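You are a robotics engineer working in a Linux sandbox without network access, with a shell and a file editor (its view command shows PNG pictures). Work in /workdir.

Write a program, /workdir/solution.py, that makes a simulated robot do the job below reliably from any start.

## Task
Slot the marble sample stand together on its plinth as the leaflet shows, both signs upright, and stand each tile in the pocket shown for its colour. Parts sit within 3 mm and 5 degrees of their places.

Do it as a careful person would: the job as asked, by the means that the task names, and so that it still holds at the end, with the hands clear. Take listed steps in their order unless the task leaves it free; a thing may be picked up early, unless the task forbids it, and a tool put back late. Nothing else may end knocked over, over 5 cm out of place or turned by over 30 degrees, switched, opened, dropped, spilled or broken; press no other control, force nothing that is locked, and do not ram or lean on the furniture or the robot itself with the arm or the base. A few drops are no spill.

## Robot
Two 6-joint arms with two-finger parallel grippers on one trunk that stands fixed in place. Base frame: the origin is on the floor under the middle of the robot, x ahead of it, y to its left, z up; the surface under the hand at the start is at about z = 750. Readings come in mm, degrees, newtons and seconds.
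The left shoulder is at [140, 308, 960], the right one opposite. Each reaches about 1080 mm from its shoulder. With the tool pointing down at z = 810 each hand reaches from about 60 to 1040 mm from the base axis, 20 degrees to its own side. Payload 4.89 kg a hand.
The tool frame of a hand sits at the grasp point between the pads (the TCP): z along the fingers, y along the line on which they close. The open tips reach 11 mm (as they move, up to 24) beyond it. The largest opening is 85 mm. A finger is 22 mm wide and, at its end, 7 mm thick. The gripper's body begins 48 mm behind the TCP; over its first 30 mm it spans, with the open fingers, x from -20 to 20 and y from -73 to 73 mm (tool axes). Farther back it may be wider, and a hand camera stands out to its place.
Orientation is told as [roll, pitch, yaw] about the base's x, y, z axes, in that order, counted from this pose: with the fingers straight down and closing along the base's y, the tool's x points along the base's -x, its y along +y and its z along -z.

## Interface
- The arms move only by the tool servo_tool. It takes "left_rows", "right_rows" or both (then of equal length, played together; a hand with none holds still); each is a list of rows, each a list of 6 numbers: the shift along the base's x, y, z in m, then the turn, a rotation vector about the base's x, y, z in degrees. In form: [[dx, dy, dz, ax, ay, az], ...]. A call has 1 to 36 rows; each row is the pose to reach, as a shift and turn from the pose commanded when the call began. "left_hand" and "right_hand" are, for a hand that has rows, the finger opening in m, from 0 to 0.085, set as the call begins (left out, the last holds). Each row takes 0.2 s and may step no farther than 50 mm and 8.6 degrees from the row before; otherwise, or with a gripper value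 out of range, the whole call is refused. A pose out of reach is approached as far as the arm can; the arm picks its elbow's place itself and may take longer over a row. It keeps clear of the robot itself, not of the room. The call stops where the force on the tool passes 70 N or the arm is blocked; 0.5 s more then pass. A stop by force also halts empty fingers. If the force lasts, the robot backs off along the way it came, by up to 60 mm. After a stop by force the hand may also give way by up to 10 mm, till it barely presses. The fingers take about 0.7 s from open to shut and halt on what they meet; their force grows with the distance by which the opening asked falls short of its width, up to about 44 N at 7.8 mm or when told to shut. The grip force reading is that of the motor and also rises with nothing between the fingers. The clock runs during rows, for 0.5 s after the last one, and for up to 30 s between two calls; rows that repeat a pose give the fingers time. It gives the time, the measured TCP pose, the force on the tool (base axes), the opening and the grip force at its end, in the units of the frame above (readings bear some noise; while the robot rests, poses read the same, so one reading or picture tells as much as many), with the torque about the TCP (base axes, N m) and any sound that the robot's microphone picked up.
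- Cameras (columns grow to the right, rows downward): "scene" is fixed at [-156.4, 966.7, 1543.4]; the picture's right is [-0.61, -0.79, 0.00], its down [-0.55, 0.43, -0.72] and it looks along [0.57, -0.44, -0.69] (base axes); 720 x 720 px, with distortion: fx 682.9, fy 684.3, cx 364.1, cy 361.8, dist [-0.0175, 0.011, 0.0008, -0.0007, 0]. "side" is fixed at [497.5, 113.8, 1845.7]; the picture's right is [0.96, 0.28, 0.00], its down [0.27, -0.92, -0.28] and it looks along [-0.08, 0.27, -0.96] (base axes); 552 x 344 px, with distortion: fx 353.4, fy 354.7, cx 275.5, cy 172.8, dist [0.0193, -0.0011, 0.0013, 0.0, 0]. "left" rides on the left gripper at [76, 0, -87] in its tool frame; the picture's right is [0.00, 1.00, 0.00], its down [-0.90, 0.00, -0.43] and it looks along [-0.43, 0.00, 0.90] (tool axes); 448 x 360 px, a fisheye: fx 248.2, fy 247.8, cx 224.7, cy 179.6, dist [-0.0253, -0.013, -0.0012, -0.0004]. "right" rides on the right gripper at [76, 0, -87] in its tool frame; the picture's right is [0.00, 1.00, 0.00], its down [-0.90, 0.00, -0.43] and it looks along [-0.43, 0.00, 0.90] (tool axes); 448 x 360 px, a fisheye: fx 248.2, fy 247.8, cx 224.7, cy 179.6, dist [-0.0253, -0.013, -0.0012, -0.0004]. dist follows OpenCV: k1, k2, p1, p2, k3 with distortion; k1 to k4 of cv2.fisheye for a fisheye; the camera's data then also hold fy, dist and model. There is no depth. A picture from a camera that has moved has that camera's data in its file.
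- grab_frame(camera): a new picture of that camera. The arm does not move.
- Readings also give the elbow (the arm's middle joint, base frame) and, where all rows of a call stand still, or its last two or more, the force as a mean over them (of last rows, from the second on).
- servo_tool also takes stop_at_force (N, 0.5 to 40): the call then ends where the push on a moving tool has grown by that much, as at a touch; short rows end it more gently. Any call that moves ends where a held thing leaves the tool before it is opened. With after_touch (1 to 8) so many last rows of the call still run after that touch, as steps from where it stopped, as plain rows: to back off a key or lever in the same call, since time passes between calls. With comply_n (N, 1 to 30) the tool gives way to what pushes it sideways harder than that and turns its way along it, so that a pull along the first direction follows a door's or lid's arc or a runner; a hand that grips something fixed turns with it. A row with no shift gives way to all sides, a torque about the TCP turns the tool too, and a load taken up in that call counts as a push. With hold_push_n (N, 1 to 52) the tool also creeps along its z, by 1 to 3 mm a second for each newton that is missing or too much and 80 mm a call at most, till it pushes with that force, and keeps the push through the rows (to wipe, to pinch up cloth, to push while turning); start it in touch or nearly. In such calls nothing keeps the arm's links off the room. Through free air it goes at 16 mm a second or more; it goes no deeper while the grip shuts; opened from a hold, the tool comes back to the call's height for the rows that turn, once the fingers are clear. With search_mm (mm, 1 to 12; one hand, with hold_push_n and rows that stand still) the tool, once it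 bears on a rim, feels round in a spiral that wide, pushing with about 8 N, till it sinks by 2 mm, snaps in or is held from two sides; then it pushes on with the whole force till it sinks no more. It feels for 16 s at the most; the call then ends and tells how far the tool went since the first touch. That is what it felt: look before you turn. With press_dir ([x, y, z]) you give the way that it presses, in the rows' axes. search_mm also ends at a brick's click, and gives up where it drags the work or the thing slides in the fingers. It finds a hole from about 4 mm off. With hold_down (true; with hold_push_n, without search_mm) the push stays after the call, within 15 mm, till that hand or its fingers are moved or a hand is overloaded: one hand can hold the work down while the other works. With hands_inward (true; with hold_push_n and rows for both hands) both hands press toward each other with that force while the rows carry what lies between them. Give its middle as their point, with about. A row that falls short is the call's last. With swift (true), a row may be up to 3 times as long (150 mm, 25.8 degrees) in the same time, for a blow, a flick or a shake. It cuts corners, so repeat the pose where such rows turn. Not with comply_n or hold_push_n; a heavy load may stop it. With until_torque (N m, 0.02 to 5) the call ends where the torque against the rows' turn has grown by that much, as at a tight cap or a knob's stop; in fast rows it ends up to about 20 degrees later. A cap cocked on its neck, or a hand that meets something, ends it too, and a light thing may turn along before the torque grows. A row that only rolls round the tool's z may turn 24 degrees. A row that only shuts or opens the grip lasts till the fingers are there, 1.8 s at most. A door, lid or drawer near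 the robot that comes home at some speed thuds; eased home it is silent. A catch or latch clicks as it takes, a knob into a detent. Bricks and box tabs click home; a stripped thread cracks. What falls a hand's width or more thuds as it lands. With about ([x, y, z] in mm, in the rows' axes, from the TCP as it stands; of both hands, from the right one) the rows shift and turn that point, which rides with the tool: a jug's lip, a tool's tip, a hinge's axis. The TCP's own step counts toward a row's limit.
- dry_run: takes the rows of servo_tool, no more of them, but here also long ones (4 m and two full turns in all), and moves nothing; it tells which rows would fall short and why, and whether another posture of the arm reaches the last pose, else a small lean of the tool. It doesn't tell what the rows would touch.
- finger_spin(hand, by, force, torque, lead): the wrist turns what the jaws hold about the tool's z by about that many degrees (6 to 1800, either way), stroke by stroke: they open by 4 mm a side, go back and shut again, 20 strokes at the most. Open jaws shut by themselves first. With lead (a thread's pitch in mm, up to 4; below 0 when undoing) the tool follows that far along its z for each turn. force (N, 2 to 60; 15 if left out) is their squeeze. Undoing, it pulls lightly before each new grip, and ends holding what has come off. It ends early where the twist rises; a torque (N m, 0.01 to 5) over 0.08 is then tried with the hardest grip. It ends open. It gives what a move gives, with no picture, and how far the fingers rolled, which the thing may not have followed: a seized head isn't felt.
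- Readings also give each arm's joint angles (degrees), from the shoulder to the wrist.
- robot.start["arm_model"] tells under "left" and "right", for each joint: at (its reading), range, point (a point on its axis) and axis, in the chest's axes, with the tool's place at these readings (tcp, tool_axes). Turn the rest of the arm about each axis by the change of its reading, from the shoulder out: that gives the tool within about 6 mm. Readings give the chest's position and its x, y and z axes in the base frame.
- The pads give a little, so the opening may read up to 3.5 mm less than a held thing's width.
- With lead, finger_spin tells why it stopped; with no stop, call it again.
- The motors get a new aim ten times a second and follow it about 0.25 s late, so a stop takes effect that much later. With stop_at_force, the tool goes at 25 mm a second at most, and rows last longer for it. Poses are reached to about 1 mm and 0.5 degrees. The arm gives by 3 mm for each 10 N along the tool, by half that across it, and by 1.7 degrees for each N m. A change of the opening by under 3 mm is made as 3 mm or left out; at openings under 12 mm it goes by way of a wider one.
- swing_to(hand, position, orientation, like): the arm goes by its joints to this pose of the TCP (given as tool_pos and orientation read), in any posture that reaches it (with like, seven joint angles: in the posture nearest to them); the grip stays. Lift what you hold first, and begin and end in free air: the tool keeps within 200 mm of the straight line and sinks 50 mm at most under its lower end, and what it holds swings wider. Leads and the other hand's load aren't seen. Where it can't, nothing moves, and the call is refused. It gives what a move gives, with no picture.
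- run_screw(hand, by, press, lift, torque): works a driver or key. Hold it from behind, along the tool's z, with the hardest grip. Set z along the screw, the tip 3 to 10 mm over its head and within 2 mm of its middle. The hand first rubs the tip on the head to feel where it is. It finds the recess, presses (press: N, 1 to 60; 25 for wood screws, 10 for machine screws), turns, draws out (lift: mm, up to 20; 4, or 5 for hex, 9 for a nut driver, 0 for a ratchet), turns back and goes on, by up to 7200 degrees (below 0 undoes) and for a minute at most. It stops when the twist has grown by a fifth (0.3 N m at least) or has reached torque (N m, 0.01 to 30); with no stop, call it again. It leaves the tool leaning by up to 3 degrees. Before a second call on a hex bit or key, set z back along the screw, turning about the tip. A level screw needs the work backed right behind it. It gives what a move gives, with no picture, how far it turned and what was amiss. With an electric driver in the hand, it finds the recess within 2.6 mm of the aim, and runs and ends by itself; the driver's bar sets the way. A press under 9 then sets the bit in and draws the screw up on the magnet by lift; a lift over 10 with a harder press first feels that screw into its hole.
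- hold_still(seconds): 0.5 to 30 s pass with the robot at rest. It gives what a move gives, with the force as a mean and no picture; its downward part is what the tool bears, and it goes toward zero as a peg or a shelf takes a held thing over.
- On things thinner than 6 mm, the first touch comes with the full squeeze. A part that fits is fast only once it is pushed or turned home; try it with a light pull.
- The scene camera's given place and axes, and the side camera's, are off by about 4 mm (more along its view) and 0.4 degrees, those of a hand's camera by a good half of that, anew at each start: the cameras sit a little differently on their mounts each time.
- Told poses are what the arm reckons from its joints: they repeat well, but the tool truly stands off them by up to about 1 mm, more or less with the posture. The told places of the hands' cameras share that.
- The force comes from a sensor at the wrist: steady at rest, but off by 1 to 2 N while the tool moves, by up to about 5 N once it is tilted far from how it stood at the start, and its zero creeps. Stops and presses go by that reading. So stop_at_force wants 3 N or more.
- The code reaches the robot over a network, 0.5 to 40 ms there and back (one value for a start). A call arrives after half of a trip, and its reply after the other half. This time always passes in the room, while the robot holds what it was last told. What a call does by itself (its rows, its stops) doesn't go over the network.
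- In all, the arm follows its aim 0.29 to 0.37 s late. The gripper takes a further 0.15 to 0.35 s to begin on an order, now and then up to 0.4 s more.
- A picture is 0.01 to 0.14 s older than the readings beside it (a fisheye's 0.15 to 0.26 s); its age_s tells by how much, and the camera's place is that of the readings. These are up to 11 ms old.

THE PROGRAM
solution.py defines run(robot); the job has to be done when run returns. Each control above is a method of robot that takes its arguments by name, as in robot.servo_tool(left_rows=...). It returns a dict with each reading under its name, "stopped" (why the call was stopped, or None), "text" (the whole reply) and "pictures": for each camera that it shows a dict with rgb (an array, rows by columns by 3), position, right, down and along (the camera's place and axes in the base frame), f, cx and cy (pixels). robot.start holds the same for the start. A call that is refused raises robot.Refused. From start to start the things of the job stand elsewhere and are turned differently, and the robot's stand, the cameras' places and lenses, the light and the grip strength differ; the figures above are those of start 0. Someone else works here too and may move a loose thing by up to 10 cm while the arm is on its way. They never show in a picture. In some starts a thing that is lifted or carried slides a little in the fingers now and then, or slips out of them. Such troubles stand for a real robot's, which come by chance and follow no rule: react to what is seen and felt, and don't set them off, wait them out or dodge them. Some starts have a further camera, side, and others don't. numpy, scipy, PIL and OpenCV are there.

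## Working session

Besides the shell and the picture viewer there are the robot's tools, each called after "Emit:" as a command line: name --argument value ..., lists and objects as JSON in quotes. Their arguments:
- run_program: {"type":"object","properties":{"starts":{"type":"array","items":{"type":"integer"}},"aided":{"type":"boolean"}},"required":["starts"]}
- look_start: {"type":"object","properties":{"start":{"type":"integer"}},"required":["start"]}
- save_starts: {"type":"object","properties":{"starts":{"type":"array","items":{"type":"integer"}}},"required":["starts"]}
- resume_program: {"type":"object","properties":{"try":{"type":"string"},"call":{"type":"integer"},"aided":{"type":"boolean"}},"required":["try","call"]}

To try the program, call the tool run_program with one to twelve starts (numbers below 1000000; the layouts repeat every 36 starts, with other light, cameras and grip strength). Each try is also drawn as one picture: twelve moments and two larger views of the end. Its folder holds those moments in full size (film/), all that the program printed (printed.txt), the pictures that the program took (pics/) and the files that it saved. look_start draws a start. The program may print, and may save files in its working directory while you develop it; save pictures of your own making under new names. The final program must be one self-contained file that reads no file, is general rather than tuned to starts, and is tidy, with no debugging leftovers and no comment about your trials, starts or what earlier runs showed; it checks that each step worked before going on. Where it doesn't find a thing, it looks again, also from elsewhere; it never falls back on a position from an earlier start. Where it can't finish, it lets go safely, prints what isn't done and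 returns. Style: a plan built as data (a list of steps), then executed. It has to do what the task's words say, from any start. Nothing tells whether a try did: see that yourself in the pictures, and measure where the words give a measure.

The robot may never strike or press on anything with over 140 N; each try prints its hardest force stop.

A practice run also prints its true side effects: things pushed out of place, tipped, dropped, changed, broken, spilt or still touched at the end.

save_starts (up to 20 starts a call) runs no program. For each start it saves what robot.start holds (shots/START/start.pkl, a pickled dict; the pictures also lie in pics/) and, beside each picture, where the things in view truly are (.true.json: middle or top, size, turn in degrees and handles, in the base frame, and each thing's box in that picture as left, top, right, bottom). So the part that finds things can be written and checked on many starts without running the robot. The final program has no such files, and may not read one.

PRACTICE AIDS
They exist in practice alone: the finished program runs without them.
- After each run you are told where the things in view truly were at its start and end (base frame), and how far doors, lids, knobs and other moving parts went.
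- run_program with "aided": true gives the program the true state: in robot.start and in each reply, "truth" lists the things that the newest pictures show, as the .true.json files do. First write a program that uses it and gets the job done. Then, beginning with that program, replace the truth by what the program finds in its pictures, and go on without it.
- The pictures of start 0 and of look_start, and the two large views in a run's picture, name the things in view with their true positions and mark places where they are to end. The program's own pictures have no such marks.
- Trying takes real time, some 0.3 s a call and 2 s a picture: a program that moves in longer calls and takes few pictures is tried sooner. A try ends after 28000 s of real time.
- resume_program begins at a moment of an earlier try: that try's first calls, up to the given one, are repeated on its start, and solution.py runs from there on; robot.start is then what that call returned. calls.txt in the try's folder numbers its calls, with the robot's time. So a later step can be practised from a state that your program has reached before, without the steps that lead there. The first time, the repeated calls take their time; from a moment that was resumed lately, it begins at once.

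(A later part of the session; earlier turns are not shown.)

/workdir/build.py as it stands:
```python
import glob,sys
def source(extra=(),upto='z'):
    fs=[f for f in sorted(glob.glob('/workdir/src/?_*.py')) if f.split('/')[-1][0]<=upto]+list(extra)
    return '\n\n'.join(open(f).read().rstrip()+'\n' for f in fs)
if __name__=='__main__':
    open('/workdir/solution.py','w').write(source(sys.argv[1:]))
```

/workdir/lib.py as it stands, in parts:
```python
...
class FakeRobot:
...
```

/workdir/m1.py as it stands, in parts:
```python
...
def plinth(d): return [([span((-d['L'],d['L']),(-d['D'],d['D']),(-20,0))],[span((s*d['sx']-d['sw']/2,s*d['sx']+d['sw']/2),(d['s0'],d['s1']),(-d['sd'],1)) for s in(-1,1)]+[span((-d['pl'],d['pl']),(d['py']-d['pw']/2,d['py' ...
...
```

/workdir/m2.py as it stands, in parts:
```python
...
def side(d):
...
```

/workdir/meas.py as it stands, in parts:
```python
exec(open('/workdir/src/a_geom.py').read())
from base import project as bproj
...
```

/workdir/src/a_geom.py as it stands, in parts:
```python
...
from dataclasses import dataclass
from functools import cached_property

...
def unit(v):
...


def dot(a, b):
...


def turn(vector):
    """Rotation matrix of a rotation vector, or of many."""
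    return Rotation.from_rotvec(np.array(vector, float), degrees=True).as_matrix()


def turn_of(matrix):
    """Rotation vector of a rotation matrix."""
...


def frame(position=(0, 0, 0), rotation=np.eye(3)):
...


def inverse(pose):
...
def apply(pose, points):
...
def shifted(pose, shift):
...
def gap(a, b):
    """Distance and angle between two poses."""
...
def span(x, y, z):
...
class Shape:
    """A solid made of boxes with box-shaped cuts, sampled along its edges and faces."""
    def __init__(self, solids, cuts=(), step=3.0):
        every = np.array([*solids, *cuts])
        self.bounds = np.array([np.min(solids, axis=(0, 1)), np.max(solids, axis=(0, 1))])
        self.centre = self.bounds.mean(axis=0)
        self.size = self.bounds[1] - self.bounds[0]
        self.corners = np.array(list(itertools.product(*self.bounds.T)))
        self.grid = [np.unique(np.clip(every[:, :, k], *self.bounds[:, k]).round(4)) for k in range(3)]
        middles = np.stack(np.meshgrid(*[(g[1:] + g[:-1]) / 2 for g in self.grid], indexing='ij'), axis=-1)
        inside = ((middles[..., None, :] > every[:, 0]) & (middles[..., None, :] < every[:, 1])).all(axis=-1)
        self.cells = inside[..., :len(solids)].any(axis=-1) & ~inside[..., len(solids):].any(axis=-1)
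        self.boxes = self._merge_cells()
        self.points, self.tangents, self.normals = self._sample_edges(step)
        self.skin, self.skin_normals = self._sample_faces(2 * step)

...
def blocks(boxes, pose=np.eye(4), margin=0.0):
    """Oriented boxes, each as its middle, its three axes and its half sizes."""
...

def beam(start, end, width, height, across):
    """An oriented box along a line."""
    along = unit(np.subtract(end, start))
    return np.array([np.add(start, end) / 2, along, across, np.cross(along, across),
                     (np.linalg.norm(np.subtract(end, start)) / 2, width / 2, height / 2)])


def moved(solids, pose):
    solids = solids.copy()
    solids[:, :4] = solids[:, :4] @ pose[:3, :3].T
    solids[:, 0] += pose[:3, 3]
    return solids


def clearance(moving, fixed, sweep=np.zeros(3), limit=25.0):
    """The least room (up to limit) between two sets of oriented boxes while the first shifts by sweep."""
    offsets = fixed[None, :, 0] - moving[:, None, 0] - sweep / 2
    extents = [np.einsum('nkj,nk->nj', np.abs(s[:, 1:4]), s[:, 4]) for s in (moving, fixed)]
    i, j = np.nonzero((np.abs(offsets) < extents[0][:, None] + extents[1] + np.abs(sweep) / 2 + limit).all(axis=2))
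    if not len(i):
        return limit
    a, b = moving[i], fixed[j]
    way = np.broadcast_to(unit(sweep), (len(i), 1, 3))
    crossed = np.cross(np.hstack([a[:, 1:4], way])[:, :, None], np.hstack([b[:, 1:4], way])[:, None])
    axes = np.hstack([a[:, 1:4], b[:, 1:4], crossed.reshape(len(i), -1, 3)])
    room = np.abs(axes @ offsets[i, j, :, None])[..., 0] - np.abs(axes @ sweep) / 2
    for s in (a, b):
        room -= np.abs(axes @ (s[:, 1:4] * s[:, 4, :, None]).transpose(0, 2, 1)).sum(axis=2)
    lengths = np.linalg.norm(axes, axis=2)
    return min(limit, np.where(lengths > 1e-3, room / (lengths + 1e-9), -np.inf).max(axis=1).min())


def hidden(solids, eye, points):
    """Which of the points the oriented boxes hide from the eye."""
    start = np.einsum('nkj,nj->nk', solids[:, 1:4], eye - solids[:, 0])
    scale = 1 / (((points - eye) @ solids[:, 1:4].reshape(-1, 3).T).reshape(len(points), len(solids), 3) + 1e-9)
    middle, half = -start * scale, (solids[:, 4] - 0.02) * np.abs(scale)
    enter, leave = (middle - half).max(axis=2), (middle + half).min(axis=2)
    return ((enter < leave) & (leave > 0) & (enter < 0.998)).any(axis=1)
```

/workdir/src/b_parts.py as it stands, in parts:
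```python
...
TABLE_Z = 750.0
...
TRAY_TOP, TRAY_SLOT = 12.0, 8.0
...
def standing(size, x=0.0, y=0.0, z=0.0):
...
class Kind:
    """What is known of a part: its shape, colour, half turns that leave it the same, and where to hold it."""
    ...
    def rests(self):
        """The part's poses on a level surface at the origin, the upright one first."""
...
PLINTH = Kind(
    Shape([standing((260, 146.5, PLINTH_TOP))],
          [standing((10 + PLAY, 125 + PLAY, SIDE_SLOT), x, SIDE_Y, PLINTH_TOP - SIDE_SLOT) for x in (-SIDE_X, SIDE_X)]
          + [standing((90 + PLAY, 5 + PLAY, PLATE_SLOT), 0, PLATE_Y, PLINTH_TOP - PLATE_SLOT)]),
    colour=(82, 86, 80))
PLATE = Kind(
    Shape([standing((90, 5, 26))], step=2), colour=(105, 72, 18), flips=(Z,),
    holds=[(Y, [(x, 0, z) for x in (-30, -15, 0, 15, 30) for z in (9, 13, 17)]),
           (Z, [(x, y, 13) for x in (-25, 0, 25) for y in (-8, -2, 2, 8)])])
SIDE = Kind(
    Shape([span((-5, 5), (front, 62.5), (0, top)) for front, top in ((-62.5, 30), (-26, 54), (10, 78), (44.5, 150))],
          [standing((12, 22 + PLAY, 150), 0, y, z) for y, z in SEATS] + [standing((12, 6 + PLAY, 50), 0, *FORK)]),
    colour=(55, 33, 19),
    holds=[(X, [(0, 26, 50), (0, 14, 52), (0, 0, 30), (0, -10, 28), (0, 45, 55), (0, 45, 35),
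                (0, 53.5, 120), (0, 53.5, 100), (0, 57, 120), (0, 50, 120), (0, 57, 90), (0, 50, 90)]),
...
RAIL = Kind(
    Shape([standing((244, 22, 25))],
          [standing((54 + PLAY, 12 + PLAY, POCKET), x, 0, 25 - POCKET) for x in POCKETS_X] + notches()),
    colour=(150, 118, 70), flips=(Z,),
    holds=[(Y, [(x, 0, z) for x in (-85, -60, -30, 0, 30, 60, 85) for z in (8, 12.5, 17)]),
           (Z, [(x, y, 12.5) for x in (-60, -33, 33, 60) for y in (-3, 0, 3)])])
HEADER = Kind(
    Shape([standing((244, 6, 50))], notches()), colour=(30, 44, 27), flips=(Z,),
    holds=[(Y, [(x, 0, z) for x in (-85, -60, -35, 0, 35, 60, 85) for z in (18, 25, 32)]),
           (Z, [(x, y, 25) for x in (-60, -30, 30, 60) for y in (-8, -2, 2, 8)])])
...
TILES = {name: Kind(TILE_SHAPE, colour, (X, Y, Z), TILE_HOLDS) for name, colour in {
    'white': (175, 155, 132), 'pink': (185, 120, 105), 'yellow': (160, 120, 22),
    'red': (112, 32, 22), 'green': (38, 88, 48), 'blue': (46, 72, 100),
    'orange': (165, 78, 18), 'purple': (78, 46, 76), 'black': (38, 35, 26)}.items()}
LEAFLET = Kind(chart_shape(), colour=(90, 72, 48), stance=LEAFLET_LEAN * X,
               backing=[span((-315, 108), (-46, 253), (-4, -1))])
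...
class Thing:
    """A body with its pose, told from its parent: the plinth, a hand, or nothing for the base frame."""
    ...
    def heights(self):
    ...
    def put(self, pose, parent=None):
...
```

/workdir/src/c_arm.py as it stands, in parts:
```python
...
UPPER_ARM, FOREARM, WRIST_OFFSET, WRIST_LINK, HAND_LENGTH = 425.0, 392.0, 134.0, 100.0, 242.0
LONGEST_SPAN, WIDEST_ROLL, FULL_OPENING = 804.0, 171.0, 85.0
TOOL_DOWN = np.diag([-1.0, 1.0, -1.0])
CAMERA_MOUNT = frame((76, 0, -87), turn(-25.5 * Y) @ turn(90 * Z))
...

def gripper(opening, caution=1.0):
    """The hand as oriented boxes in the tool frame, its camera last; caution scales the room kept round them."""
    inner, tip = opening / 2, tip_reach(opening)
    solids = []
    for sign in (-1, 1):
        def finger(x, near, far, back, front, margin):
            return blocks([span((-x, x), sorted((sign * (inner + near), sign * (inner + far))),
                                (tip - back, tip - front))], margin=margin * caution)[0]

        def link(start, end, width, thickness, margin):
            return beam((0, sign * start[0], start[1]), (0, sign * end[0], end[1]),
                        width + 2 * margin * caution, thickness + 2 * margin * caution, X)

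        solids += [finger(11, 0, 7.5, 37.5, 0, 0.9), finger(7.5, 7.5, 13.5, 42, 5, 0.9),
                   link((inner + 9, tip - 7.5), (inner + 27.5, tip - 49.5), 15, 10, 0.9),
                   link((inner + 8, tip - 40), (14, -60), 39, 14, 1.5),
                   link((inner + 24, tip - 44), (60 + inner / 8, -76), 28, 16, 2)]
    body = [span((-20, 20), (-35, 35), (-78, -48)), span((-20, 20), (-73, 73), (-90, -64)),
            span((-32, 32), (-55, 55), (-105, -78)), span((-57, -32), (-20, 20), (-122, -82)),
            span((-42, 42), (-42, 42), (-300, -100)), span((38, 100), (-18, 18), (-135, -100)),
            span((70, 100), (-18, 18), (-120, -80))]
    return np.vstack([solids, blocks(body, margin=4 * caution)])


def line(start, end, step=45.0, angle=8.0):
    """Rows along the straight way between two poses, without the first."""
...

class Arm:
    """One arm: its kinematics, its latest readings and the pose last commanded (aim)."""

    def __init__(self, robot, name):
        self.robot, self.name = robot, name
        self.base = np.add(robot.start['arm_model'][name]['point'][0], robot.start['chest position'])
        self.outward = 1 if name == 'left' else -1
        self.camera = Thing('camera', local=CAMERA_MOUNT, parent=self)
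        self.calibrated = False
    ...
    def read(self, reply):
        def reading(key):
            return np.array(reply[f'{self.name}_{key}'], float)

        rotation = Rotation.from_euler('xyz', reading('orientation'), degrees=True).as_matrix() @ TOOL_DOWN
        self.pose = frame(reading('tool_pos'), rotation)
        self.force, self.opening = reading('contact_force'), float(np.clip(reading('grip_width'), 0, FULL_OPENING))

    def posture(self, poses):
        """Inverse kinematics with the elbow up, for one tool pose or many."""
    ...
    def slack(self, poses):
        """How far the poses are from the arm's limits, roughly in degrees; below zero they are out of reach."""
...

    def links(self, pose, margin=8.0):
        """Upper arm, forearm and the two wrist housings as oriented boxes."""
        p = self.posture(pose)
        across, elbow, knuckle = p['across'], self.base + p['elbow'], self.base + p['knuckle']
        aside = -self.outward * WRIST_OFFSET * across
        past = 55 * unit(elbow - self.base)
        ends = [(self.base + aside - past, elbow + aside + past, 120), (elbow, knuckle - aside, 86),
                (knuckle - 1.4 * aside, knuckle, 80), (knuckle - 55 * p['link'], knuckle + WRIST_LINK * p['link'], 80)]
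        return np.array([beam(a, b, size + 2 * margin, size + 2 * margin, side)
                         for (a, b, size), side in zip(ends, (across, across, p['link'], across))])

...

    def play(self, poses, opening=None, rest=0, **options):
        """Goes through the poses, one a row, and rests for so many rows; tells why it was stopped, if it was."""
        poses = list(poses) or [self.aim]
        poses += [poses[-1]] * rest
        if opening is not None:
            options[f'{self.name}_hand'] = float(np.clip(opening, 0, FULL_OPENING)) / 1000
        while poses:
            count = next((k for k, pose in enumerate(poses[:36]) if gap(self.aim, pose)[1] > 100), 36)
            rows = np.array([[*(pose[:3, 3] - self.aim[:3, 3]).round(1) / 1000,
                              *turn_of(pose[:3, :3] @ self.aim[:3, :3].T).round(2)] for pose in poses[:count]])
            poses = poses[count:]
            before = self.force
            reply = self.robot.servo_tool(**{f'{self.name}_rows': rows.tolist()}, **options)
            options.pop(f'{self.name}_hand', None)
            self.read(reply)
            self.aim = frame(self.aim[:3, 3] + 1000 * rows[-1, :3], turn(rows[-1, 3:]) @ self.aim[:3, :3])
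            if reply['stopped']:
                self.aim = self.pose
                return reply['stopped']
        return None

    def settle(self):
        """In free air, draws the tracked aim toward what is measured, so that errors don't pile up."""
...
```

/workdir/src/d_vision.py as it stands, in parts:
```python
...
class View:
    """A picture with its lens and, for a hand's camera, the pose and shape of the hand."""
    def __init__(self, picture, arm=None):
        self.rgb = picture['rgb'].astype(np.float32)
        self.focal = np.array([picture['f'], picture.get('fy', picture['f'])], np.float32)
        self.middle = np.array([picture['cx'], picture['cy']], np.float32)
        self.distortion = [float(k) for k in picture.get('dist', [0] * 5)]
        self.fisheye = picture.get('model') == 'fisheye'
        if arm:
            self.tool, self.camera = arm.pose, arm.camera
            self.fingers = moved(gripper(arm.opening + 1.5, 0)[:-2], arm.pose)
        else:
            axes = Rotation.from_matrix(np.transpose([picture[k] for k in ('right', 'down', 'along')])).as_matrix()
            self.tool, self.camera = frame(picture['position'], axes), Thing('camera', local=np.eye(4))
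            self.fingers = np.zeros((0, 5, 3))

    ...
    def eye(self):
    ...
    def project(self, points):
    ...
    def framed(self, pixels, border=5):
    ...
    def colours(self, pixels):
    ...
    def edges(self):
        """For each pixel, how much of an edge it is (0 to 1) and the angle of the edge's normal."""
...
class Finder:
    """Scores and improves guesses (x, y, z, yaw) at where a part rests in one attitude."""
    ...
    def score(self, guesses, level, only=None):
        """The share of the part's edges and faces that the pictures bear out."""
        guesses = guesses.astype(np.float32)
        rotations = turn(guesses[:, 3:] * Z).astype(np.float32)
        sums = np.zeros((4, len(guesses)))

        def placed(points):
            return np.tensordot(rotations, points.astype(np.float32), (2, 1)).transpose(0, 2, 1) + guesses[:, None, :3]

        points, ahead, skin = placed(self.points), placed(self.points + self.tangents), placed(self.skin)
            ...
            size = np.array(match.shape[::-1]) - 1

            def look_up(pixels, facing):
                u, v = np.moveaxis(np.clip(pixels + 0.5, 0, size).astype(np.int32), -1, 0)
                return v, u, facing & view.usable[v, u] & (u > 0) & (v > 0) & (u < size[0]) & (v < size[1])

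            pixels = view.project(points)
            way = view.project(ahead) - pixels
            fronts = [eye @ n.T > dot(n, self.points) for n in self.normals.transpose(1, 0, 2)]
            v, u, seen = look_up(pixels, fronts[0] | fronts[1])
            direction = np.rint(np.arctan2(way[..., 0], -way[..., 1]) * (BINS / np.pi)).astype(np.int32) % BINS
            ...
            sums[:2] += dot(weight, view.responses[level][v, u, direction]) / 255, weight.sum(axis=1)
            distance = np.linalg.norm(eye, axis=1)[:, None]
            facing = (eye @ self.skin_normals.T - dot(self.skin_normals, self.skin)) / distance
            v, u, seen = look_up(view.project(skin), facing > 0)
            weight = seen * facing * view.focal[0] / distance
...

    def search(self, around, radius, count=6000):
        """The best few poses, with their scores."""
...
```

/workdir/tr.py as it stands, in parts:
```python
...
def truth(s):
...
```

View /workdir/v/a.png

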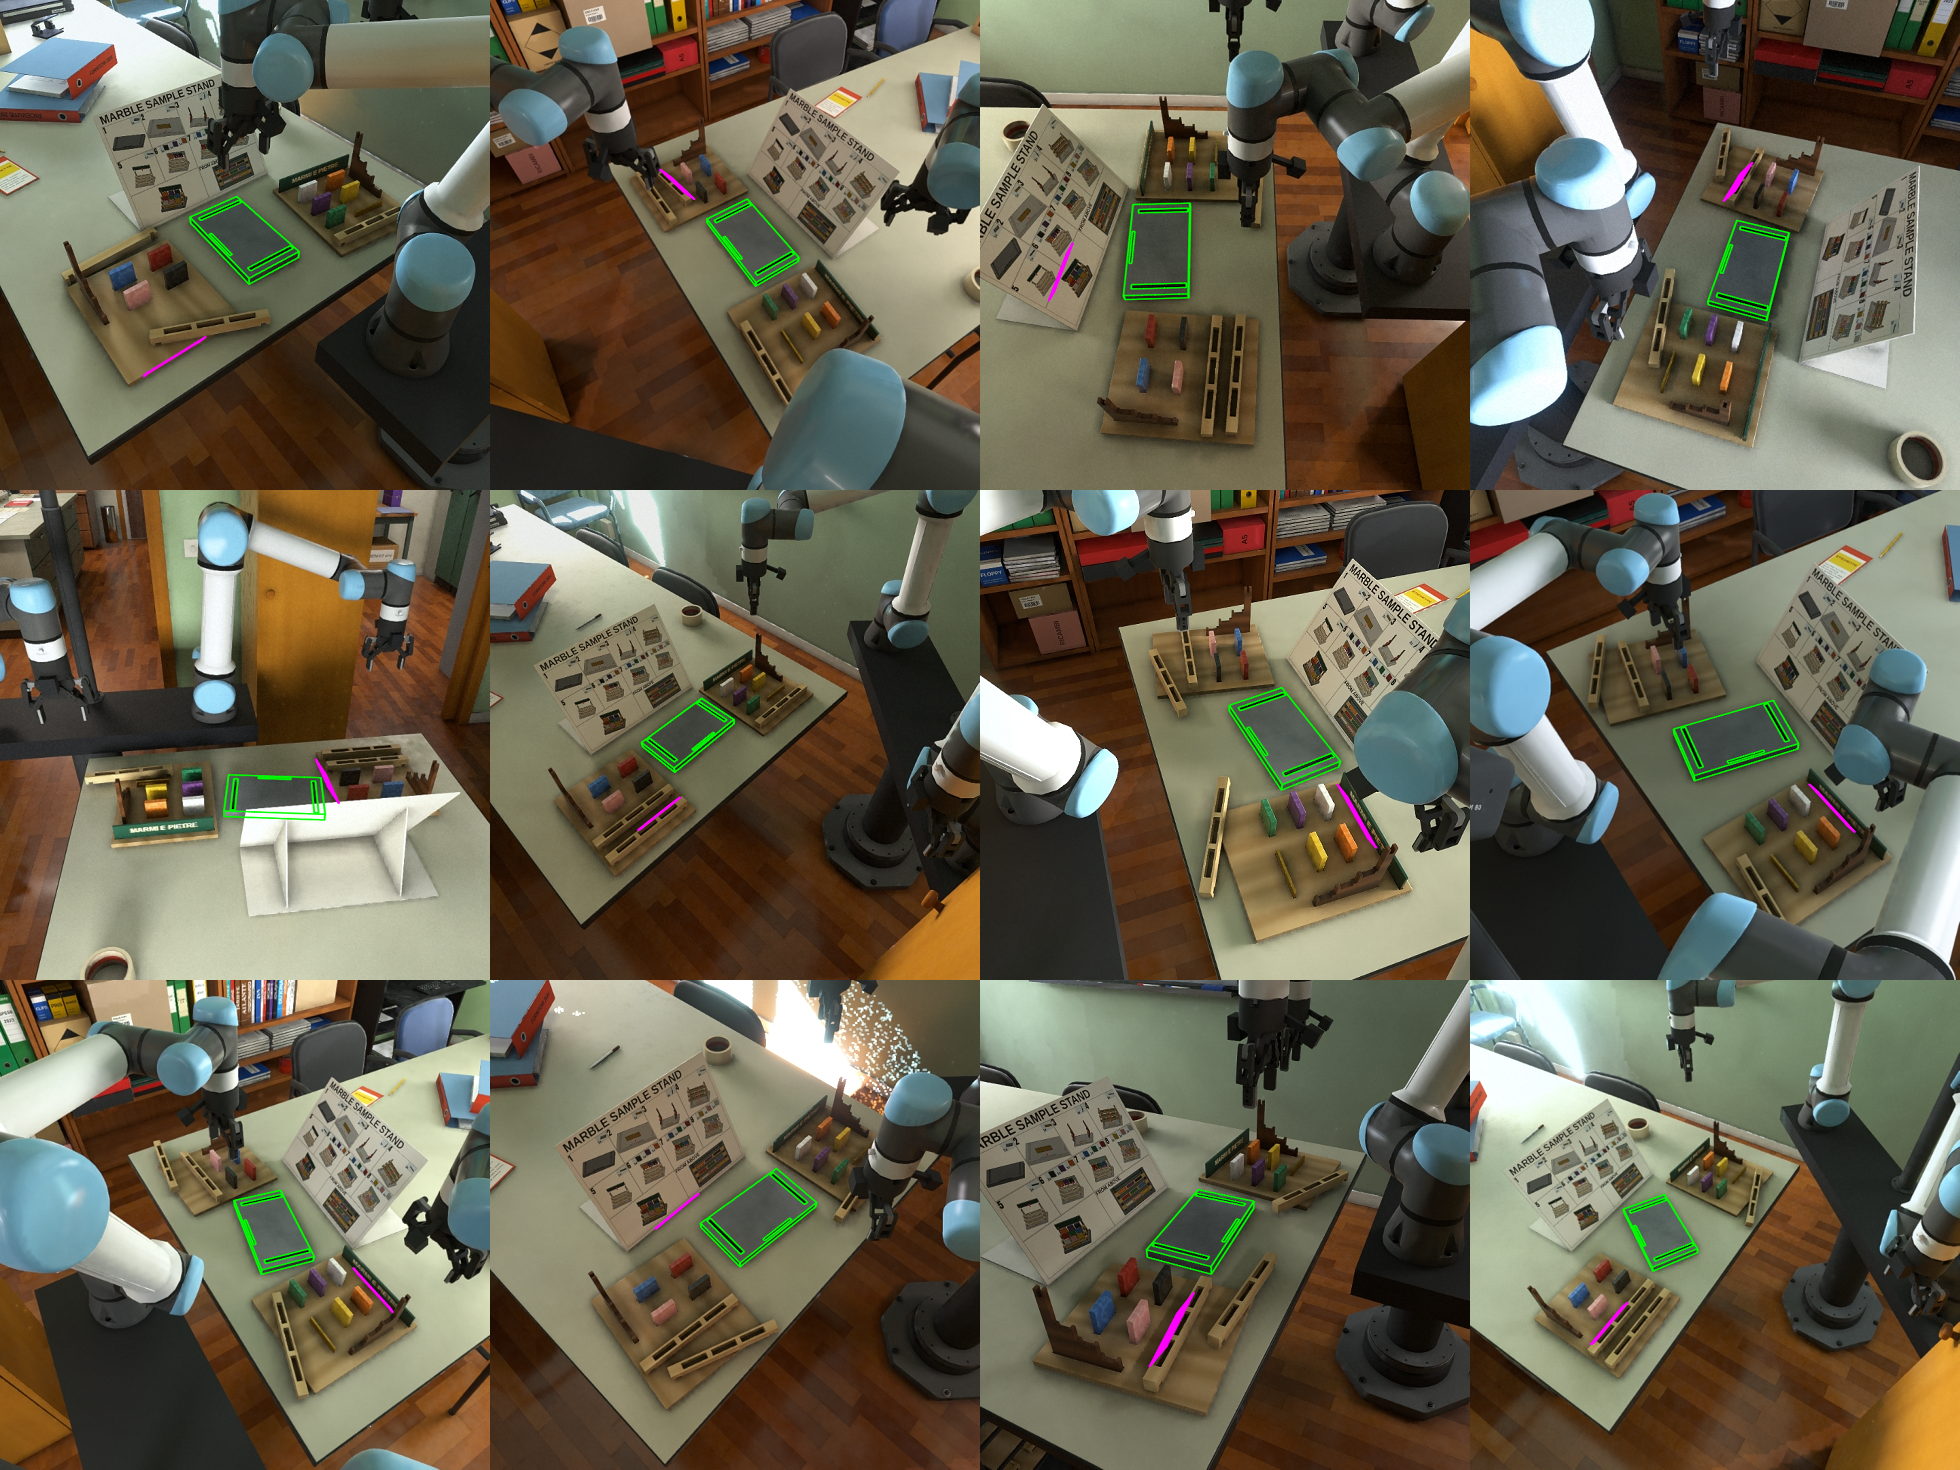

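```bash
cd /workdir && python - <<'E'
s=open('src/a_geom.py').read()
i=s.index("def beam("); j=s.index("def hidden(")
s=s[:i]+'''def beam(start, end, width, height, across):
    """An oriented box along a line, or many."""
    start, end, across = np.broadcast_arrays(start, end, across)
    along, length = unit(end - start), np.linalg.norm(end - start, axis=-1)
    half = np.stack(np.broadcast_arrays(length, width, height), axis=-1) / 2
    return np.stack([(start + end) / 2, along, across, np.cross(along, across), half], axis=-2)


def moved(solids, poses):
    """The oriented boxes taken to a pose, or to each of many."""
    turned = solids[..., :4, :] @ np.swapaxes(poses[..., None, :3, :3], -1, -2)
    turned[..., 0, :] += poses[..., None, :3, 3]
    return np.concatenate([turned, np.broadcast_to(solids[..., 4:, :], turned[..., :1, :].shape)], axis=-2)


def extents(solids):
    return (np.abs(solids[..., 1:4, :]) * solids[..., 4, :, None]).sum(axis=-2)


def clearance(moving, fixed, sweep=(0, 0, 0), limit=10.0):
    """For each set of moving boxes, the least room (up to limit) from the fixed ones while it shifts by sweep."""
    shape, count = moving.shape[:-3], moving.shape[-3]
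    sweep = np.repeat(np.broadcast_to(sweep, shape + (3,)).reshape(-1, 3), count, axis=0)
    moving = moving.reshape(-1, 5, 3)
    middles, reach, sizes = moving[:, 0] + sweep / 2, extents(moving) + np.abs(sweep) / 2 + limit, extents(fixed)
    near = np.ones((len(moving), len(fixed)), bool)
    for k in range(3):
        near &= np.abs(fixed[:, 0, k] - middles[:, k, None]) < reach[:, k, None] + sizes[:, k]
    i, j = np.nonzero(near)

    def room(axes):
        spare = np.abs(axes @ (fixed[j, 0] - middles[i])[..., None]) - np.abs(axes @ sweep[i, :, None]) / 2
        for solids in (moving[i], fixed[j]):
            spare -= np.abs(axes @ solids[:, 1:4].transpose(0, 2, 1)) @ solids[:, 4, :, None]
        lengths = np.sqrt(dot(axes, axes))
        return np.where(lengths > 1e-3, spare[..., 0] / (lengths + 1e-9), -np.inf).max(axis=1)

    rooms = room(np.hstack([moving[i, 1:4], fixed[j, 1:4]]))
    i, j, rooms = i[rooms < limit], j[rooms < limit], rooms[rooms < limit]
    way = unit(sweep[i, None])
    crossed = np.cross(np.hstack([moving[i, 1:4], way])[:, :, None], np.hstack([fixed[j, 1:4], way])[:, None])
    least = np.full(len(moving) // count, float(limit))
    np.minimum.at(least, i // count, np.maximum(rooms, room(crossed.reshape(-1, 16, 3))))
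    return least.reshape(shape)


'''+s[j:]
s=s.replace("from functools import cached_property","from functools import cache, cached_property")
open('src/a_geom.py','w').write(s)

s=open('src/c_arm.py').read()
i=s.index("    def links(self"); j=s.index("    def play(self")
s=s[:i]+'''    def within_reach(self, poses):
        """The poses, drawn in toward the shoulder where the arm is too short for them."""
        for _ in range(3):
            p = self.posture(poses)
            farthest = np.sqrt(np.maximum((LONGEST_SPAN - 1) ** 2 - p['knuckle'][..., 2] ** 2, 0))
            poses = shifted(poses, -np.maximum(p['ahead'] - farthest, 0)[..., None] * p['out'])
        return poses

    def links(self, poses, margin=8.0):
        """Upper arm, forearm and the two wrist housings as oriented boxes."""
        p = self.posture(poses)
        across, link, elbow, knuckle = p['across'], p['link'], self.base + p['elbow'], self.base + p['knuckle']
        aside, past = -self.outward * WRIST_OFFSET * across, 55 * unit(p['elbow'])
        parts = [(self.base + aside - past, elbow + aside + past, 120, across), (elbow, knuckle - aside, 86, across),
                 (knuckle - 1.4 * aside, knuckle, 80, link), (knuckle - 55 * link, knuckle + WRIST_LINK * link, 80, across)]
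        return np.stack([beam(a, b, size + 2 * margin, size + 2 * margin, side) for a, b, size, side in parts], axis=-3)

    def solids(self, poses, hand):
        return np.concatenate([moved(hand, poses), self.links(poses)], axis=-3)

'''+s[j:]
s=s.replace("def gripper(opening","@cache\ndef gripper(opening")
s=s.replace("            before = self.force\n","")
s=s.replace("""        self.force, self.opening = reading('contact_force'), float(np.clip(reading('grip_width'), 0, FULL_OPENING))
""","""        self.force, self.moment = reading('contact_force'), reading('moment')
        self.opening = float(np.clip(reading('grip_width'), 0, FULL_OPENING))
""")
s=s.replace('''class Arm:''','''def swing(start, end, long_way):
    """Rows between two poses that tilt the tool directly and roll it one way round or the other."""
    axis = np.cross(start[:3, 2], end[:3, 2])
    tilt = unit(axis) * np.degrees(np.arctan2(np.linalg.norm(axis), start[:3, 2] @ end[:3, 2]))
    roll = turn_of((turn(tilt) @ start[:3, :3]).T @ end[:3, :3])[2]
    roll -= np.copysign(360, roll) * long_way
    shift = end[:3, 3] - start[:3, 3]
    count = int(max(1, np.ceil(np.linalg.norm(shift) / 42), np.ceil(np.hypot(np.linalg.norm(tilt), roll) / 7.2)))
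    shares = np.arange(1, count + 1)[:, None] / count
    return list(frame(start[:3, 3] + shares * shift, turn(shares * tilt) @ start[:3, :3] @ turn(shares * roll * Z)))


class Arm:''')
open('src/c_arm.py','w').write(s)

s=open('src/b_parts.py').read()
s=s.replace("LEAFLET = Kind(","TRAY = Kind(Shape([standing((260, 296, TRAY_TOP))], step=6), colour=(125, 92, 50), flips=(Z,))\nLEAFLET = Kind(")
open('src/b_parts.py','w').write(s)

s=open('src/d_vision.py').read()
s=s.replace("gripper(arm.opening + 1.5, 0)","gripper(round(arm.opening + 1.5), 0)")
s=s.replace("""            fronts = [eye @ n.T > dot(n, self.points) for n in self.normals.transpose(1, 0, 2)]
""","""            distance = np.linalg.norm(eye, axis=1)[:, None]
            fronts = [eye @ n.T - dot(n, self.points) > 0.02 * distance for n in self.normals.transpose(1, 0, 2)]
""").replace("""            distance = np.linalg.norm(eye, axis=1)[:, None]
            facing =""","""            facing =""").replace("facing > 0)","facing > 0.2)")
s+='''

def nearest_edges(view, pixels, normals, radius):
    """For each pixel, the offset along its normal to the likeliest edge, and how clear that edge is (0 to 1)."""
    steps = np.arange(-radius - 1, radius + 1.01, 0.5)
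    along = normals[:, ::-1] * (-1, 1)
    spots = pixels[:, None] + steps[:, None] * normals[:, None]
    profile = np.mean([view.colours(spots + side * along[:, None]) for side in (-1.2, 0, 1.2)], axis=0)
    slope = np.linalg.norm(profile[:, 2:] - profile[:, :-2], axis=2)
    peaks = (slope[:, 1:-1] >= slope[:, 2:]) & (slope[:, 1:-1] > slope[:, :-2])
    merit = peaks * np.sqrt(slope[:, 1:-1]) * np.exp(-(steps[2:-2] / radius) ** 2)
    rows, best = np.arange(len(pixels)), merit.argmax(axis=1) + 1
    a, b, c = (slope[rows, best + k] for k in (-1, 0, 1))
    offsets = steps[best + 1] + np.clip(0.25 * (a - c) / (a - 2 * b + c - 1e-9), -0.25, 0.25)
    return offsets, peaks.any(axis=1) * np.clip((b - 3) / (6 + 0.12 * profile.mean(axis=(1, 2))), 0, 1)


def outline(view, things):
    """For each thing, its edge points that the picture shows apart from other edges."""
    solids = np.vstack([view.fingers] + [thing.solids for thing in things])
    owners = np.concatenate([np.full(len(thing.kind.shape.points), k) for k, thing in enumerate(things)])
    numbers = np.concatenate([np.arange(len(thing.kind.shape.points)) for thing in things])
    points = np.vstack([apply(thing.pose, thing.kind.shape.points) for thing in things])
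    tangents = np.vstack([thing.kind.shape.tangents @ thing.pose[:3, :3].T for thing in things])
    pixels = view.project(points)
    ways = view.project(points + tangents) - pixels
    shown = np.flatnonzero(view.framed(pixels, 7) & (np.linalg.norm(ways, axis=1) > 0.15))
    shown = shown[~hidden(solids, view.eye, points[shown])]
    pairs = shown[cKDTree(pixels[shown]).query_pairs(4.0, output_type='ndarray')]
    i, j = np.vstack([pairs, pairs[:, ::-1]]).T
    ways, apart = unit(ways), pixels[j] - pixels[i]
    crowded = ((np.abs(apart[:, 0] * ways[i, 1] - apart[:, 1] * ways[i, 0]) < 2.0) & (np.abs(dot(ways[i], ways[j])) > 0.8)
               & (np.linalg.norm(np.cross(points[j] - points[i], tangents[i]), axis=1) > 1.0))
    shown = np.setdiff1d(shown, i[crowded])
    return {thing: numbers[shown[owners[shown] == k]] for k, thing in enumerate(things)}


def refine(views, things, freedom, radii=(4, 3, 2, 1.5, 1.5)):
    """Moves the free things and cameras till the things' edges lie on those of the pictures.

    freedom gives for each how far it may be off: shifts and turns along the axes of its parent.
    Returns for each thing the share of its outline that is matched, and that outline's length in pixels.
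    """
    free = list(freedom)
    stiffness = 1 / np.concatenate([freedom[body] for body in free]) ** 2
    total = np.zeros(6 * len(free))

    def pivot(body):
        return np.zeros(3) if body.kind and isinstance(body.parent, Arm) else body.local[:3, 3]

    for stage, radius in enumerate(radii):
        if stage in (0, len(radii) - 2):
            outlines = [outline(view, things) for view in views]
        slopes, offsets, clear, lengths, owners = [], [], [], [], []
        for view, shown in zip(views, outlines):
            for thing, chosen in shown.items():
                movers = [body for body in (thing, thing.parent, view.camera) if body in freedom]
                if not movers or len(chosen) < 3:
                    continue
                points = apply(thing.pose, thing.kind.shape.points[chosen])
                pixels = view.project(points)
                flow = (view.project(points[:, None] + 0.1 * np.eye(3)) - pixels[:, None]) / 0.1
                ways = np.einsum('nk,nkj->nj', thing.kind.shape.tangents[chosen] @ thing.pose[:3, :3].T, flow)
                normals = unit(ways[:, ::-1] * (-1, 1))
                pull, slope = dot(flow, normals[:, None]), np.zeros((len(points), len(free), 6))
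                for body in movers:
                    parent = view.tool if body is view.camera else body.parent.pose if body.parent else np.eye(4)
                    local = (-pull if body is view.camera else pull) @ parent[:3, :3]
                    lever = apply(inverse(parent), points) - pivot(body)
                    slope[:, free.index(body)] = np.hstack([local, np.radians(np.cross(lever, local))])
                offset, clarity = nearest_edges(view, pixels, normals, radius)
                for store, values in ((slopes, slope.reshape(len(points), -1)), (offsets, offset), (clear, clarity),
                                      (lengths, np.linalg.norm(ways, axis=1) * thing.kind.shape.step),
                                      (owners, np.full(len(points), things.index(thing)))):
                    store.append(values)
        if not slopes:
            return {thing: (0.0, 0.0) for thing in things}
        slopes, offsets, clear, lengths, owners = map(np.concatenate, (slopes, offsets, clear, lengths, owners))
        step = np.zeros_like(total)
        for _ in range(6):
            weights = clear * np.minimum(lengths / 2, 2) / (1 + ((offsets - slopes @ step) / (radius / 4)) ** 2) ** 1.5
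            step = np.linalg.solve((slopes.T * weights) @ slopes + np.diag(stiffness),
                                   (slopes.T * weights) @ offsets - stiffness * total)
        total += step
        for body, change in zip(free, step.reshape(-1, 6)):
            body.local = frame(pivot(body) + change[:3], turn(change[3:])) @ frame(-pivot(body)) @ body.local
    matched = lengths * np.minimum(2 * clear, 1) * np.exp(-((offsets - slopes @ step) / 0.8) ** 2)
    return {thing: (matched[owners == k].sum() / (lengths[owners == k].sum() + 1e-6), lengths[owners == k].sum())
            for k, thing in enumerate(things)}
'''
open('src/d_vision.py','w').write(s)
s=open('src/a_geom.py').read()
s=s.replace("        every = np.array([*solids, *cuts])\n","        every, self.step = np.array([*solids, *cuts]), step\n")
open('src/a_geom.py','w').write(s)
E
cat > src/e_world.py <<'E'
# ---------------------------------------------------------------- the robot's picture of the table


class Trouble(Exception):
    """A move that cannot be made or did not go as planned."""


class World:
    """The things as far as they are known, and safe ways for the arms among them."""

    def __init__(self, robot):
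        self.robot, self.random = robot, np.random.default_rng(0)
        self.arms = [Arm(robot, 'left'), Arm(robot, 'right')]
        self.plinth, self.leaflet = Thing('plinth', PLINTH), Thing('leaflet', LEAFLET)
        self.trays = [Thing('tray', TRAY) for _ in range(2)]
        self.parts = ([Thing('brass plate', PLATE), Thing('header sign', HEADER)]
                      + [Thing('side', SIDE) for _ in range(2)] + [Thing('rail', RAIL) for _ in range(3)]
                      + [Thing(f'{colour} tile', kind) for colour, kind in TILES.items()])
        self.table, self.surveyed = TABLE_Z, False
        self.homes = {arm: self.home(arm) for arm in self.arms}

    @property
    def things(self):
        return [thing for thing in (self.plinth, self.leaflet, *self.trays, *self.parts) if thing.known]

    @property
    def loose(self):
        return [part for part in self.parts if part.known and part.parent is None]

    def held(self, arm):
        return next((part for part in self.parts if part.parent is arm), None)

    def home(self, arm):
        """Where an arm waits: drawn in, high, and to its own side."""
        out = arm.posture(arm.pose)['out']
        rotation = turn(arm.outward * max(0, arm.outward * np.degrees(np.arctan2(out[1], out[0]))) * Z)
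        return frame(arm.base + rotation @ (430, -arm.outward * WRIST_OFFSET, 130), rotation @ TOOL_DOWN)

    def slab(self, top):
        return blocks([span((-3000, 3000), (-3000, 3000), (0, top))])

    def obstacles(self, arm, without=None, parked=False):
        """Everything that this arm must keep off; parked takes the other arm to be at its home."""
        other = self.arms[1 - self.arms.index(arm)]
        floor = self.table + (0 if all(tray.known for tray in self.trays) else TRAY_TOP)
        return np.vstack([self.slab(floor if self.leaflet.known else self.table + 260),
                          other.solids(self.homes[other] if parked else other.pose, gripper(FULL_OPENING, 4))]
                         + [thing.solids for thing in self.things if thing is not without and thing.parent is not arm])

    def route(self, arm, goal, opening):
        """Rows up, across as low as is safe, and down to the goal; the way down is given apart."""
        start, load, fixed = arm.aim, self.held(arm), self.obstacles(arm)
        hand = np.vstack([gripper(round(opening)), gripper(round(arm.opening))[:10]])
        if load:
            hand = np.vstack([hand, blocks(load.kind.shape.boxes, load.local)])
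        top = max([self.table + (0 if self.surveyed else 160)] + [part.heights.max() for part in self.loose])
        far = np.linalg.norm(goal[:2, 3] - start[:2, 3]) > 40
        below = np.vstack([fixed, self.slab(min(top, self.table + 160))]) if far else fixed

        def free(poses, solids, room):
            sweeps = np.diff(poses[:, :3, 3], axis=0, append=poses[-1:, :3, 3])
            return clearance(arm.solids(poses, hand), solids, sweeps, room + 1).min() > room

        for level in np.arange(min(start[2, 3], goal[2, 3]), self.table + 520, 12):
            ends = [shifted(pose, max(level - pose[2, 3], 0) * Z) for pose in (start, goal)]
            up, down = (np.array([a] + line(a, b, 40)) for a, b in ((start, ends[0]), (ends[1], goal)))
            if not all(np.allclose(arm.within_reach(leg), leg) or free(arm.within_reach(leg), fixed, 0) for leg in (up, down)):
                continue
            for long_way in (False, True):
                across = arm.within_reach(np.array([ends[0]] + swing(*ends, long_way)))
                roll = arm.posture(across)['roll']
                if (np.abs(np.diff(roll)).max() < 60 and arm.slack(across).min() > min(0, *arm.slack(across[[0, -1]])) - 1
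                        and free(across, below, 10 if far or gap(*ends)[1] > 10 else 0)):
                    rows = [*arm.within_reach(up[1:]), *across[1:]], list(arm.within_reach(down[1:]))
                    return [[row for a, b in zip([first] + leg, leg) if sum(gap(a, b)) > 0.01 for row in line(a, b, 49, 8.4)]
                            for first, leg in zip((start, across[-1]), rows)]
        return None

    def park(self, arm):
        if gap(arm.aim, self.homes[arm])[0] > 20:
            way = self.route(arm, self.homes[arm], arm.opening)
            if way is None or arm.play(way[0] + way[1]):
                raise Trouble(f'the {arm.name} arm finds no way back')

    def travel(self, arm, goal, opening=None, stay_above=False):
        """Takes the hand to the goal, or to the safe height over it, with the other arm out of the way."""
        self.park(self.arms[1 - self.arms.index(arm)])
        way = self.route(arm, goal, arm.opening if opening is None else opening)
        if way is None:
            raise Trouble('no free way')
        stopped = arm.play(way[0] + ([] if stay_above else way[1]), opening, rest=2)
        if stopped:
            raise Trouble(stopped)
        arm.settle()

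    def look(self, arm):
        return View(self.robot.grab_frame(camera=arm.name)['pictures'][arm.name], arm)

    def viewpoints(self, arm, target, distance, sight=-Z, roll=None):
        """Poses from which the hand's camera sees the target, the best first, each with its cost."""
        tilts = [np.zeros(3)] + [tilt * turn(a * Z) @ X for tilt in (12, 24, 36, 48) for a in range(0, 360, 30)]
        rotations = (turn(tilts)[:, None] @ turn(np.arange(0, 360, 20)[:, None] * Z) @ TOOL_DOWN).reshape(-1, 3, 3)
        lines = rotations @ turn(-15 * Y) @ Z
        poses = frame(target - distance * lines - rotations @ CAMERA_MOUNT[:3, 3], rotations)
        rolls = arm.posture(poses)['roll']
        costs = np.degrees(np.arccos(np.clip(lines @ sight, -1, 1))) + 0.3 * np.degrees(np.arccos(-rotations[:, 2, 2]))
        costs += 0.08 * np.abs(rolls - arm.posture(arm.aim)['roll']) if roll is None else 0.5 * np.abs(rolls - roll)
        order = [k for k in np.argsort(costs) if arm.slack(poses[k]) > 4][:150]
        fixed = np.vstack([self.obstacles(arm, parked=True), self.slab(self.table + (60 if self.surveyed else 160))])
        room = clearance(arm.solids(poses[order], gripper(FULL_OPENING)), fixed, limit=20) if order else []
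        return [(costs[k], poses[k]) for k, spare in zip(order, room) if spare > 15]

    def inspect(self, target, distance, arms=None, **wishes):
        """A picture of the target by the arm that is best placed for it, or None."""
        options = [(cost + 15 * (gap(arm.aim, self.homes[arm])[0] < 20) + 25 * (not arm.calibrated), arm, pose)
                   for arm in arms or self.arms for cost, pose in self.viewpoints(arm, target, distance, **wishes)[:3]]
        for _, arm, pose in sorted(options, key=lambda option: option[0]):
            try:
                self.travel(arm, pose, None if self.held(arm) else FULL_OPENING)
                return self.look(arm)
            except Trouble:
                continue
        return None
E
cat > dev_survey.py <<'E'
import pickle
def run(robot):
    w=World(robot); pics=[]
    look=w.look
    def look2(arm):
        p=robot.grab_frame(camera=arm.name)['pictures'][arm.name]; pics.append((arm.name,arm.pose,arm.opening,p,tag)); return View(p,arm)
    w.look=look2
    v=View(robot.start['pictures']['scene'])
    sc,T=max(Finder(PLINTH,PLINTH.rests[0],[v],[750.],w.random).search(np.array([500,200,0]),1000),key=lambda x:x[0])
    w.plinth.put(T); c=w.plinth.centre
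    tiles=np.array([t['centre'] for t in robot.start['truth'] if 'tile' in t['name']]) if 'truth' in robot.start else None
    near=sorted(w.arms,key=lambda a:np.linalg.norm(a.base-c))
    try:
        tag='over'; w.inspect(c,430,near[:1],roll=-30); w.inspect(c,430,near[:1],roll=50)
        tr={t['name']:np.array(t['centre']) for t in robot.start['truth']}
        a,b=tr['red marble tile'],tr['white marble tile']; ex=unit(b-a)*(1,1,0); ey=np.cross(Z,ex)
        # rough leaflet for the data run
        mid=(a+b)/2*(1,1,0)+750*Z
        w.leaflet.put(frame(c*(1,1,0)+750*Z+ey*160+ex*100+Z*13,np.array([ex,ey,Z]).T)@LEAFLET.rests[0])
        for arm in near:
            if np.linalg.norm((arm.base-c)[:2])>960: continue
            out=unit((c-arm.base)*(1,1,0)); side=np.cross(Z,out)
            tag='cal'
            for roll,s,d in ((80,side*.45,270),(0,out*.1,330),(-80,-side*.45,270)):
                w.inspect(c,d,[arm],sight=unit(s-Z),roll=roll)
            arm.calibrated=True
            if arm is near[0]:
                tag='leaf'; w.inspect(w.leaflet.centre,260,[arm],sight=unit(ey*.6-Z))
            for t,s in ((a,-1),(b,1)):
                p=t+s*ex*75-ey*80; p[2]=770
                if min(w.arms,key=lambda q:np.linalg.norm(q.base-p)) is arm or np.linalg.norm((near[1].base-c)[:2])>960:
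                    tag='tray'
                    for k in (-1,1): w.inspect(p+k*50*ey,310,[arm],sight=unit(k*.3*ey-Z))
    finally:
        pickle.dump((robot.start,pics),open('survey.pkl','wb'))
E
python build.py dev_survey.py; cat > mock.py <<'E'
from lib import *
class Mock:
    """kinematic stand-in for the robot"""
    class Refused(Exception): pass
    def __init__(s,n):
        s.start=dict(tr.start(n)); s.start['truth']=tr.truth(n); s.t=0; s.calls=0; s.pics=0
        s.arms={h:Arm(FakeRobot(s.start),h) for h in('left','right')}; s.rep=dict(s.start)
    def servo_tool(s,**k):
        h='left' if 'left_rows' in k else 'right'; a=s.arms[h]; rows=np.array(k[h+'_rows']); assert 1<=len(rows)<=36
        d=np.diff(np.vstack([np.zeros(6),rows]),axis=0)
        assert np.linalg.norm(d[:,:3],axis=1).max()<=.05,d
        R=Rotation.from_rotvec(np.vstack([np.zeros(3),rows[:,3:]]),degrees=True); assert np.degrees((R[1:]*R[:-1].inv()).magnitude()).max()<8.6
        s.worst=max(getattr(s,'worst',0),np.linalg.norm(d[:,3:],axis=1).max())
        P=frame(a.pose[:3,3]+1000*rows[:,:3],turn(rows[:,3:])@a.pose[:3,:3]); assert a.slack(P).min()>-2,a.slack(P)
        a.pose=P[-1]; s.t+=.2*len(rows)+.6; s.calls+=1
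        s.rep[h+'_tool_pos']=a.pose[:3,3]; s.rep[h+'_orientation']=Rotation.from_matrix(a.pose[:3,:3]@TOOL_DOWN).as_euler('xyz',degrees=True)
        if h+'_hand' in k: s.rep[h+'_grip_width']=1000*k[h+'_hand']
        s.rep['stopped']=None; return dict(s.rep)
    def grab_frame(s,camera): s.pics+=1; return s.start
E
cat > /tmp/a.py <<'E'
import sys; sys.path.insert(0,'/workdir')
from mock import *
exec(open('/workdir/dev_survey.py').read())
os.chdir('/tmp')
for n in (0,1,2,3,9,30,6):
    m=Mock(n); t=time.time(); run(m); print(n,m.t,m.calls,m.pics,m.worst,time.time()-t)
E
python /tmp/a.py
```

```text
/tmp/sol_2089.py:917: RuntimeWarning: invalid value encountered in arccos
  costs = np.degrees(np.arccos(np.clip(lines @ sight, -1, 1))) + 0.3 * np.degrees(np.arccos(-rotations[:, 2, 2]))
Traceback (most recent call last):
  File "/tmp/a.py", line 6, in <module>
    m=Mock(n); t=time.time(); run(m); print(n,m.t,m.calls,m.pics,m.worst,time.time()-t)
                                                                 ^^^^^^^
AttributeError: 'Mock' object has no attribute 'worst'
```

```bash
cd /workdir && python - <<'E'
s=open('src/a_geom.py').read()
s=s.replace('''def turn(vector):''','''def angle_between(a, b):
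    return np.degrees(np.arccos(np.clip(dot(a, b), -1, 1)))


def turn(vector):''')
open('src/a_geom.py','w').write(s)
s=open('src/e_world.py').read()
s=s.replace("costs = np.degrees(np.arccos(np.clip(lines @ sight, -1, 1))) + 0.3 * np.degrees(np.arccos(-rotations[:, 2, 2]))","costs = angle_between(lines, sight) + 0.3 * angle_between(rotations[:, :, 2], -Z)")
s=s.replace("order = [k for k in np.argsort(costs) if arm.slack(poses[k]) > 4][:150]","order = np.argsort(costs)\n        order = order[arm.slack(poses[order]) > 4][:150]").replace("if order else []","if len(order) else []")
open('src/e_world.py','w').write(s)
E
cat > /tmp/b.py <<'E'
import sys; sys.path.insert(0,'/workdir')
from mock import *
m=Mock(0); w=World(m); a,b=w.arms
print(len(w.viewpoints(a,np.array([522,461,760]),430)))
print(w.homes[b], b.slack(w.homes[b]))
fixed=w.obstacles(b); S=b.solids(b.pose,gripper(85))
for k in range(len(S)): print(k,clearance(S[k:k+1],fixed,limit=100))
E
python /tmp/b.py; wc -l src/*
```

```text
0
[[  -1.     0.     0.   490. ]
 [   0.     1.     0.  -286.1]
 [   0.     0.    -1.  1090.1]
 [   0.     0.     0.     1. ]] 62.0
0 64.62962388451862
1 69.61914429390032
2 70.6408320187847
3 99.07712060351541
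4 100.0
5 64.79106675820296
6 69.80414910050048
7 70.83944832871744
8 99.2341265463164
9 100.0
10 100.0
11 100.0
12 100.0
13 100.0
14 100.0
15 100.0
16 100.0
17 -125.89425980527493
18 100.0
19 100.0
20 100.0
  201 src/a_geom.py
  125 src/b_parts.py
  150 src/c_arm.py
  331 src/d_vision.py
  124 src/e_world.py
  931 total
```

```bash
cd /workdir && python - <<'E'
s=open('src/c_arm.py').read()
s=s.replace("(self.base + aside - past, elbow + aside + past, 120, across)","((self.base + elbow) / 2 + aside, elbow + aside + past, 120, across)")
s=s.replace("Upper arm, forearm and the two wrist housings as oriented boxes.","The elbow's half of the upper arm, the forearm and the two wrist housings as oriented boxes.")
open('src/c_arm.py','w').write(s)
E
python /tmp/a.py
```

```text
0 30.800000000000008 12 8 7.191182100322592 0.6597871780395508
1 33.800000000000004 13 9 7.014399475364941 0.5636551380157471
2 34.60000000000001 13 8 7.147461087687009 0.518897533416748
3 44.80000000000001 15 9 7.17605741337121 0.5221703052520752
9 32.400000000000006 13 9 7.060000000000002 0.5230274200439453
30 32.400000000000006 13 9 7.050000000000001 0.5436768531799316
6 36.20000000000001 14 8 7.147461087687009 0.5003561973571777
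```

```bash
cd /workdir && python build.py dev_survey.py
```

```text
(no output)
```

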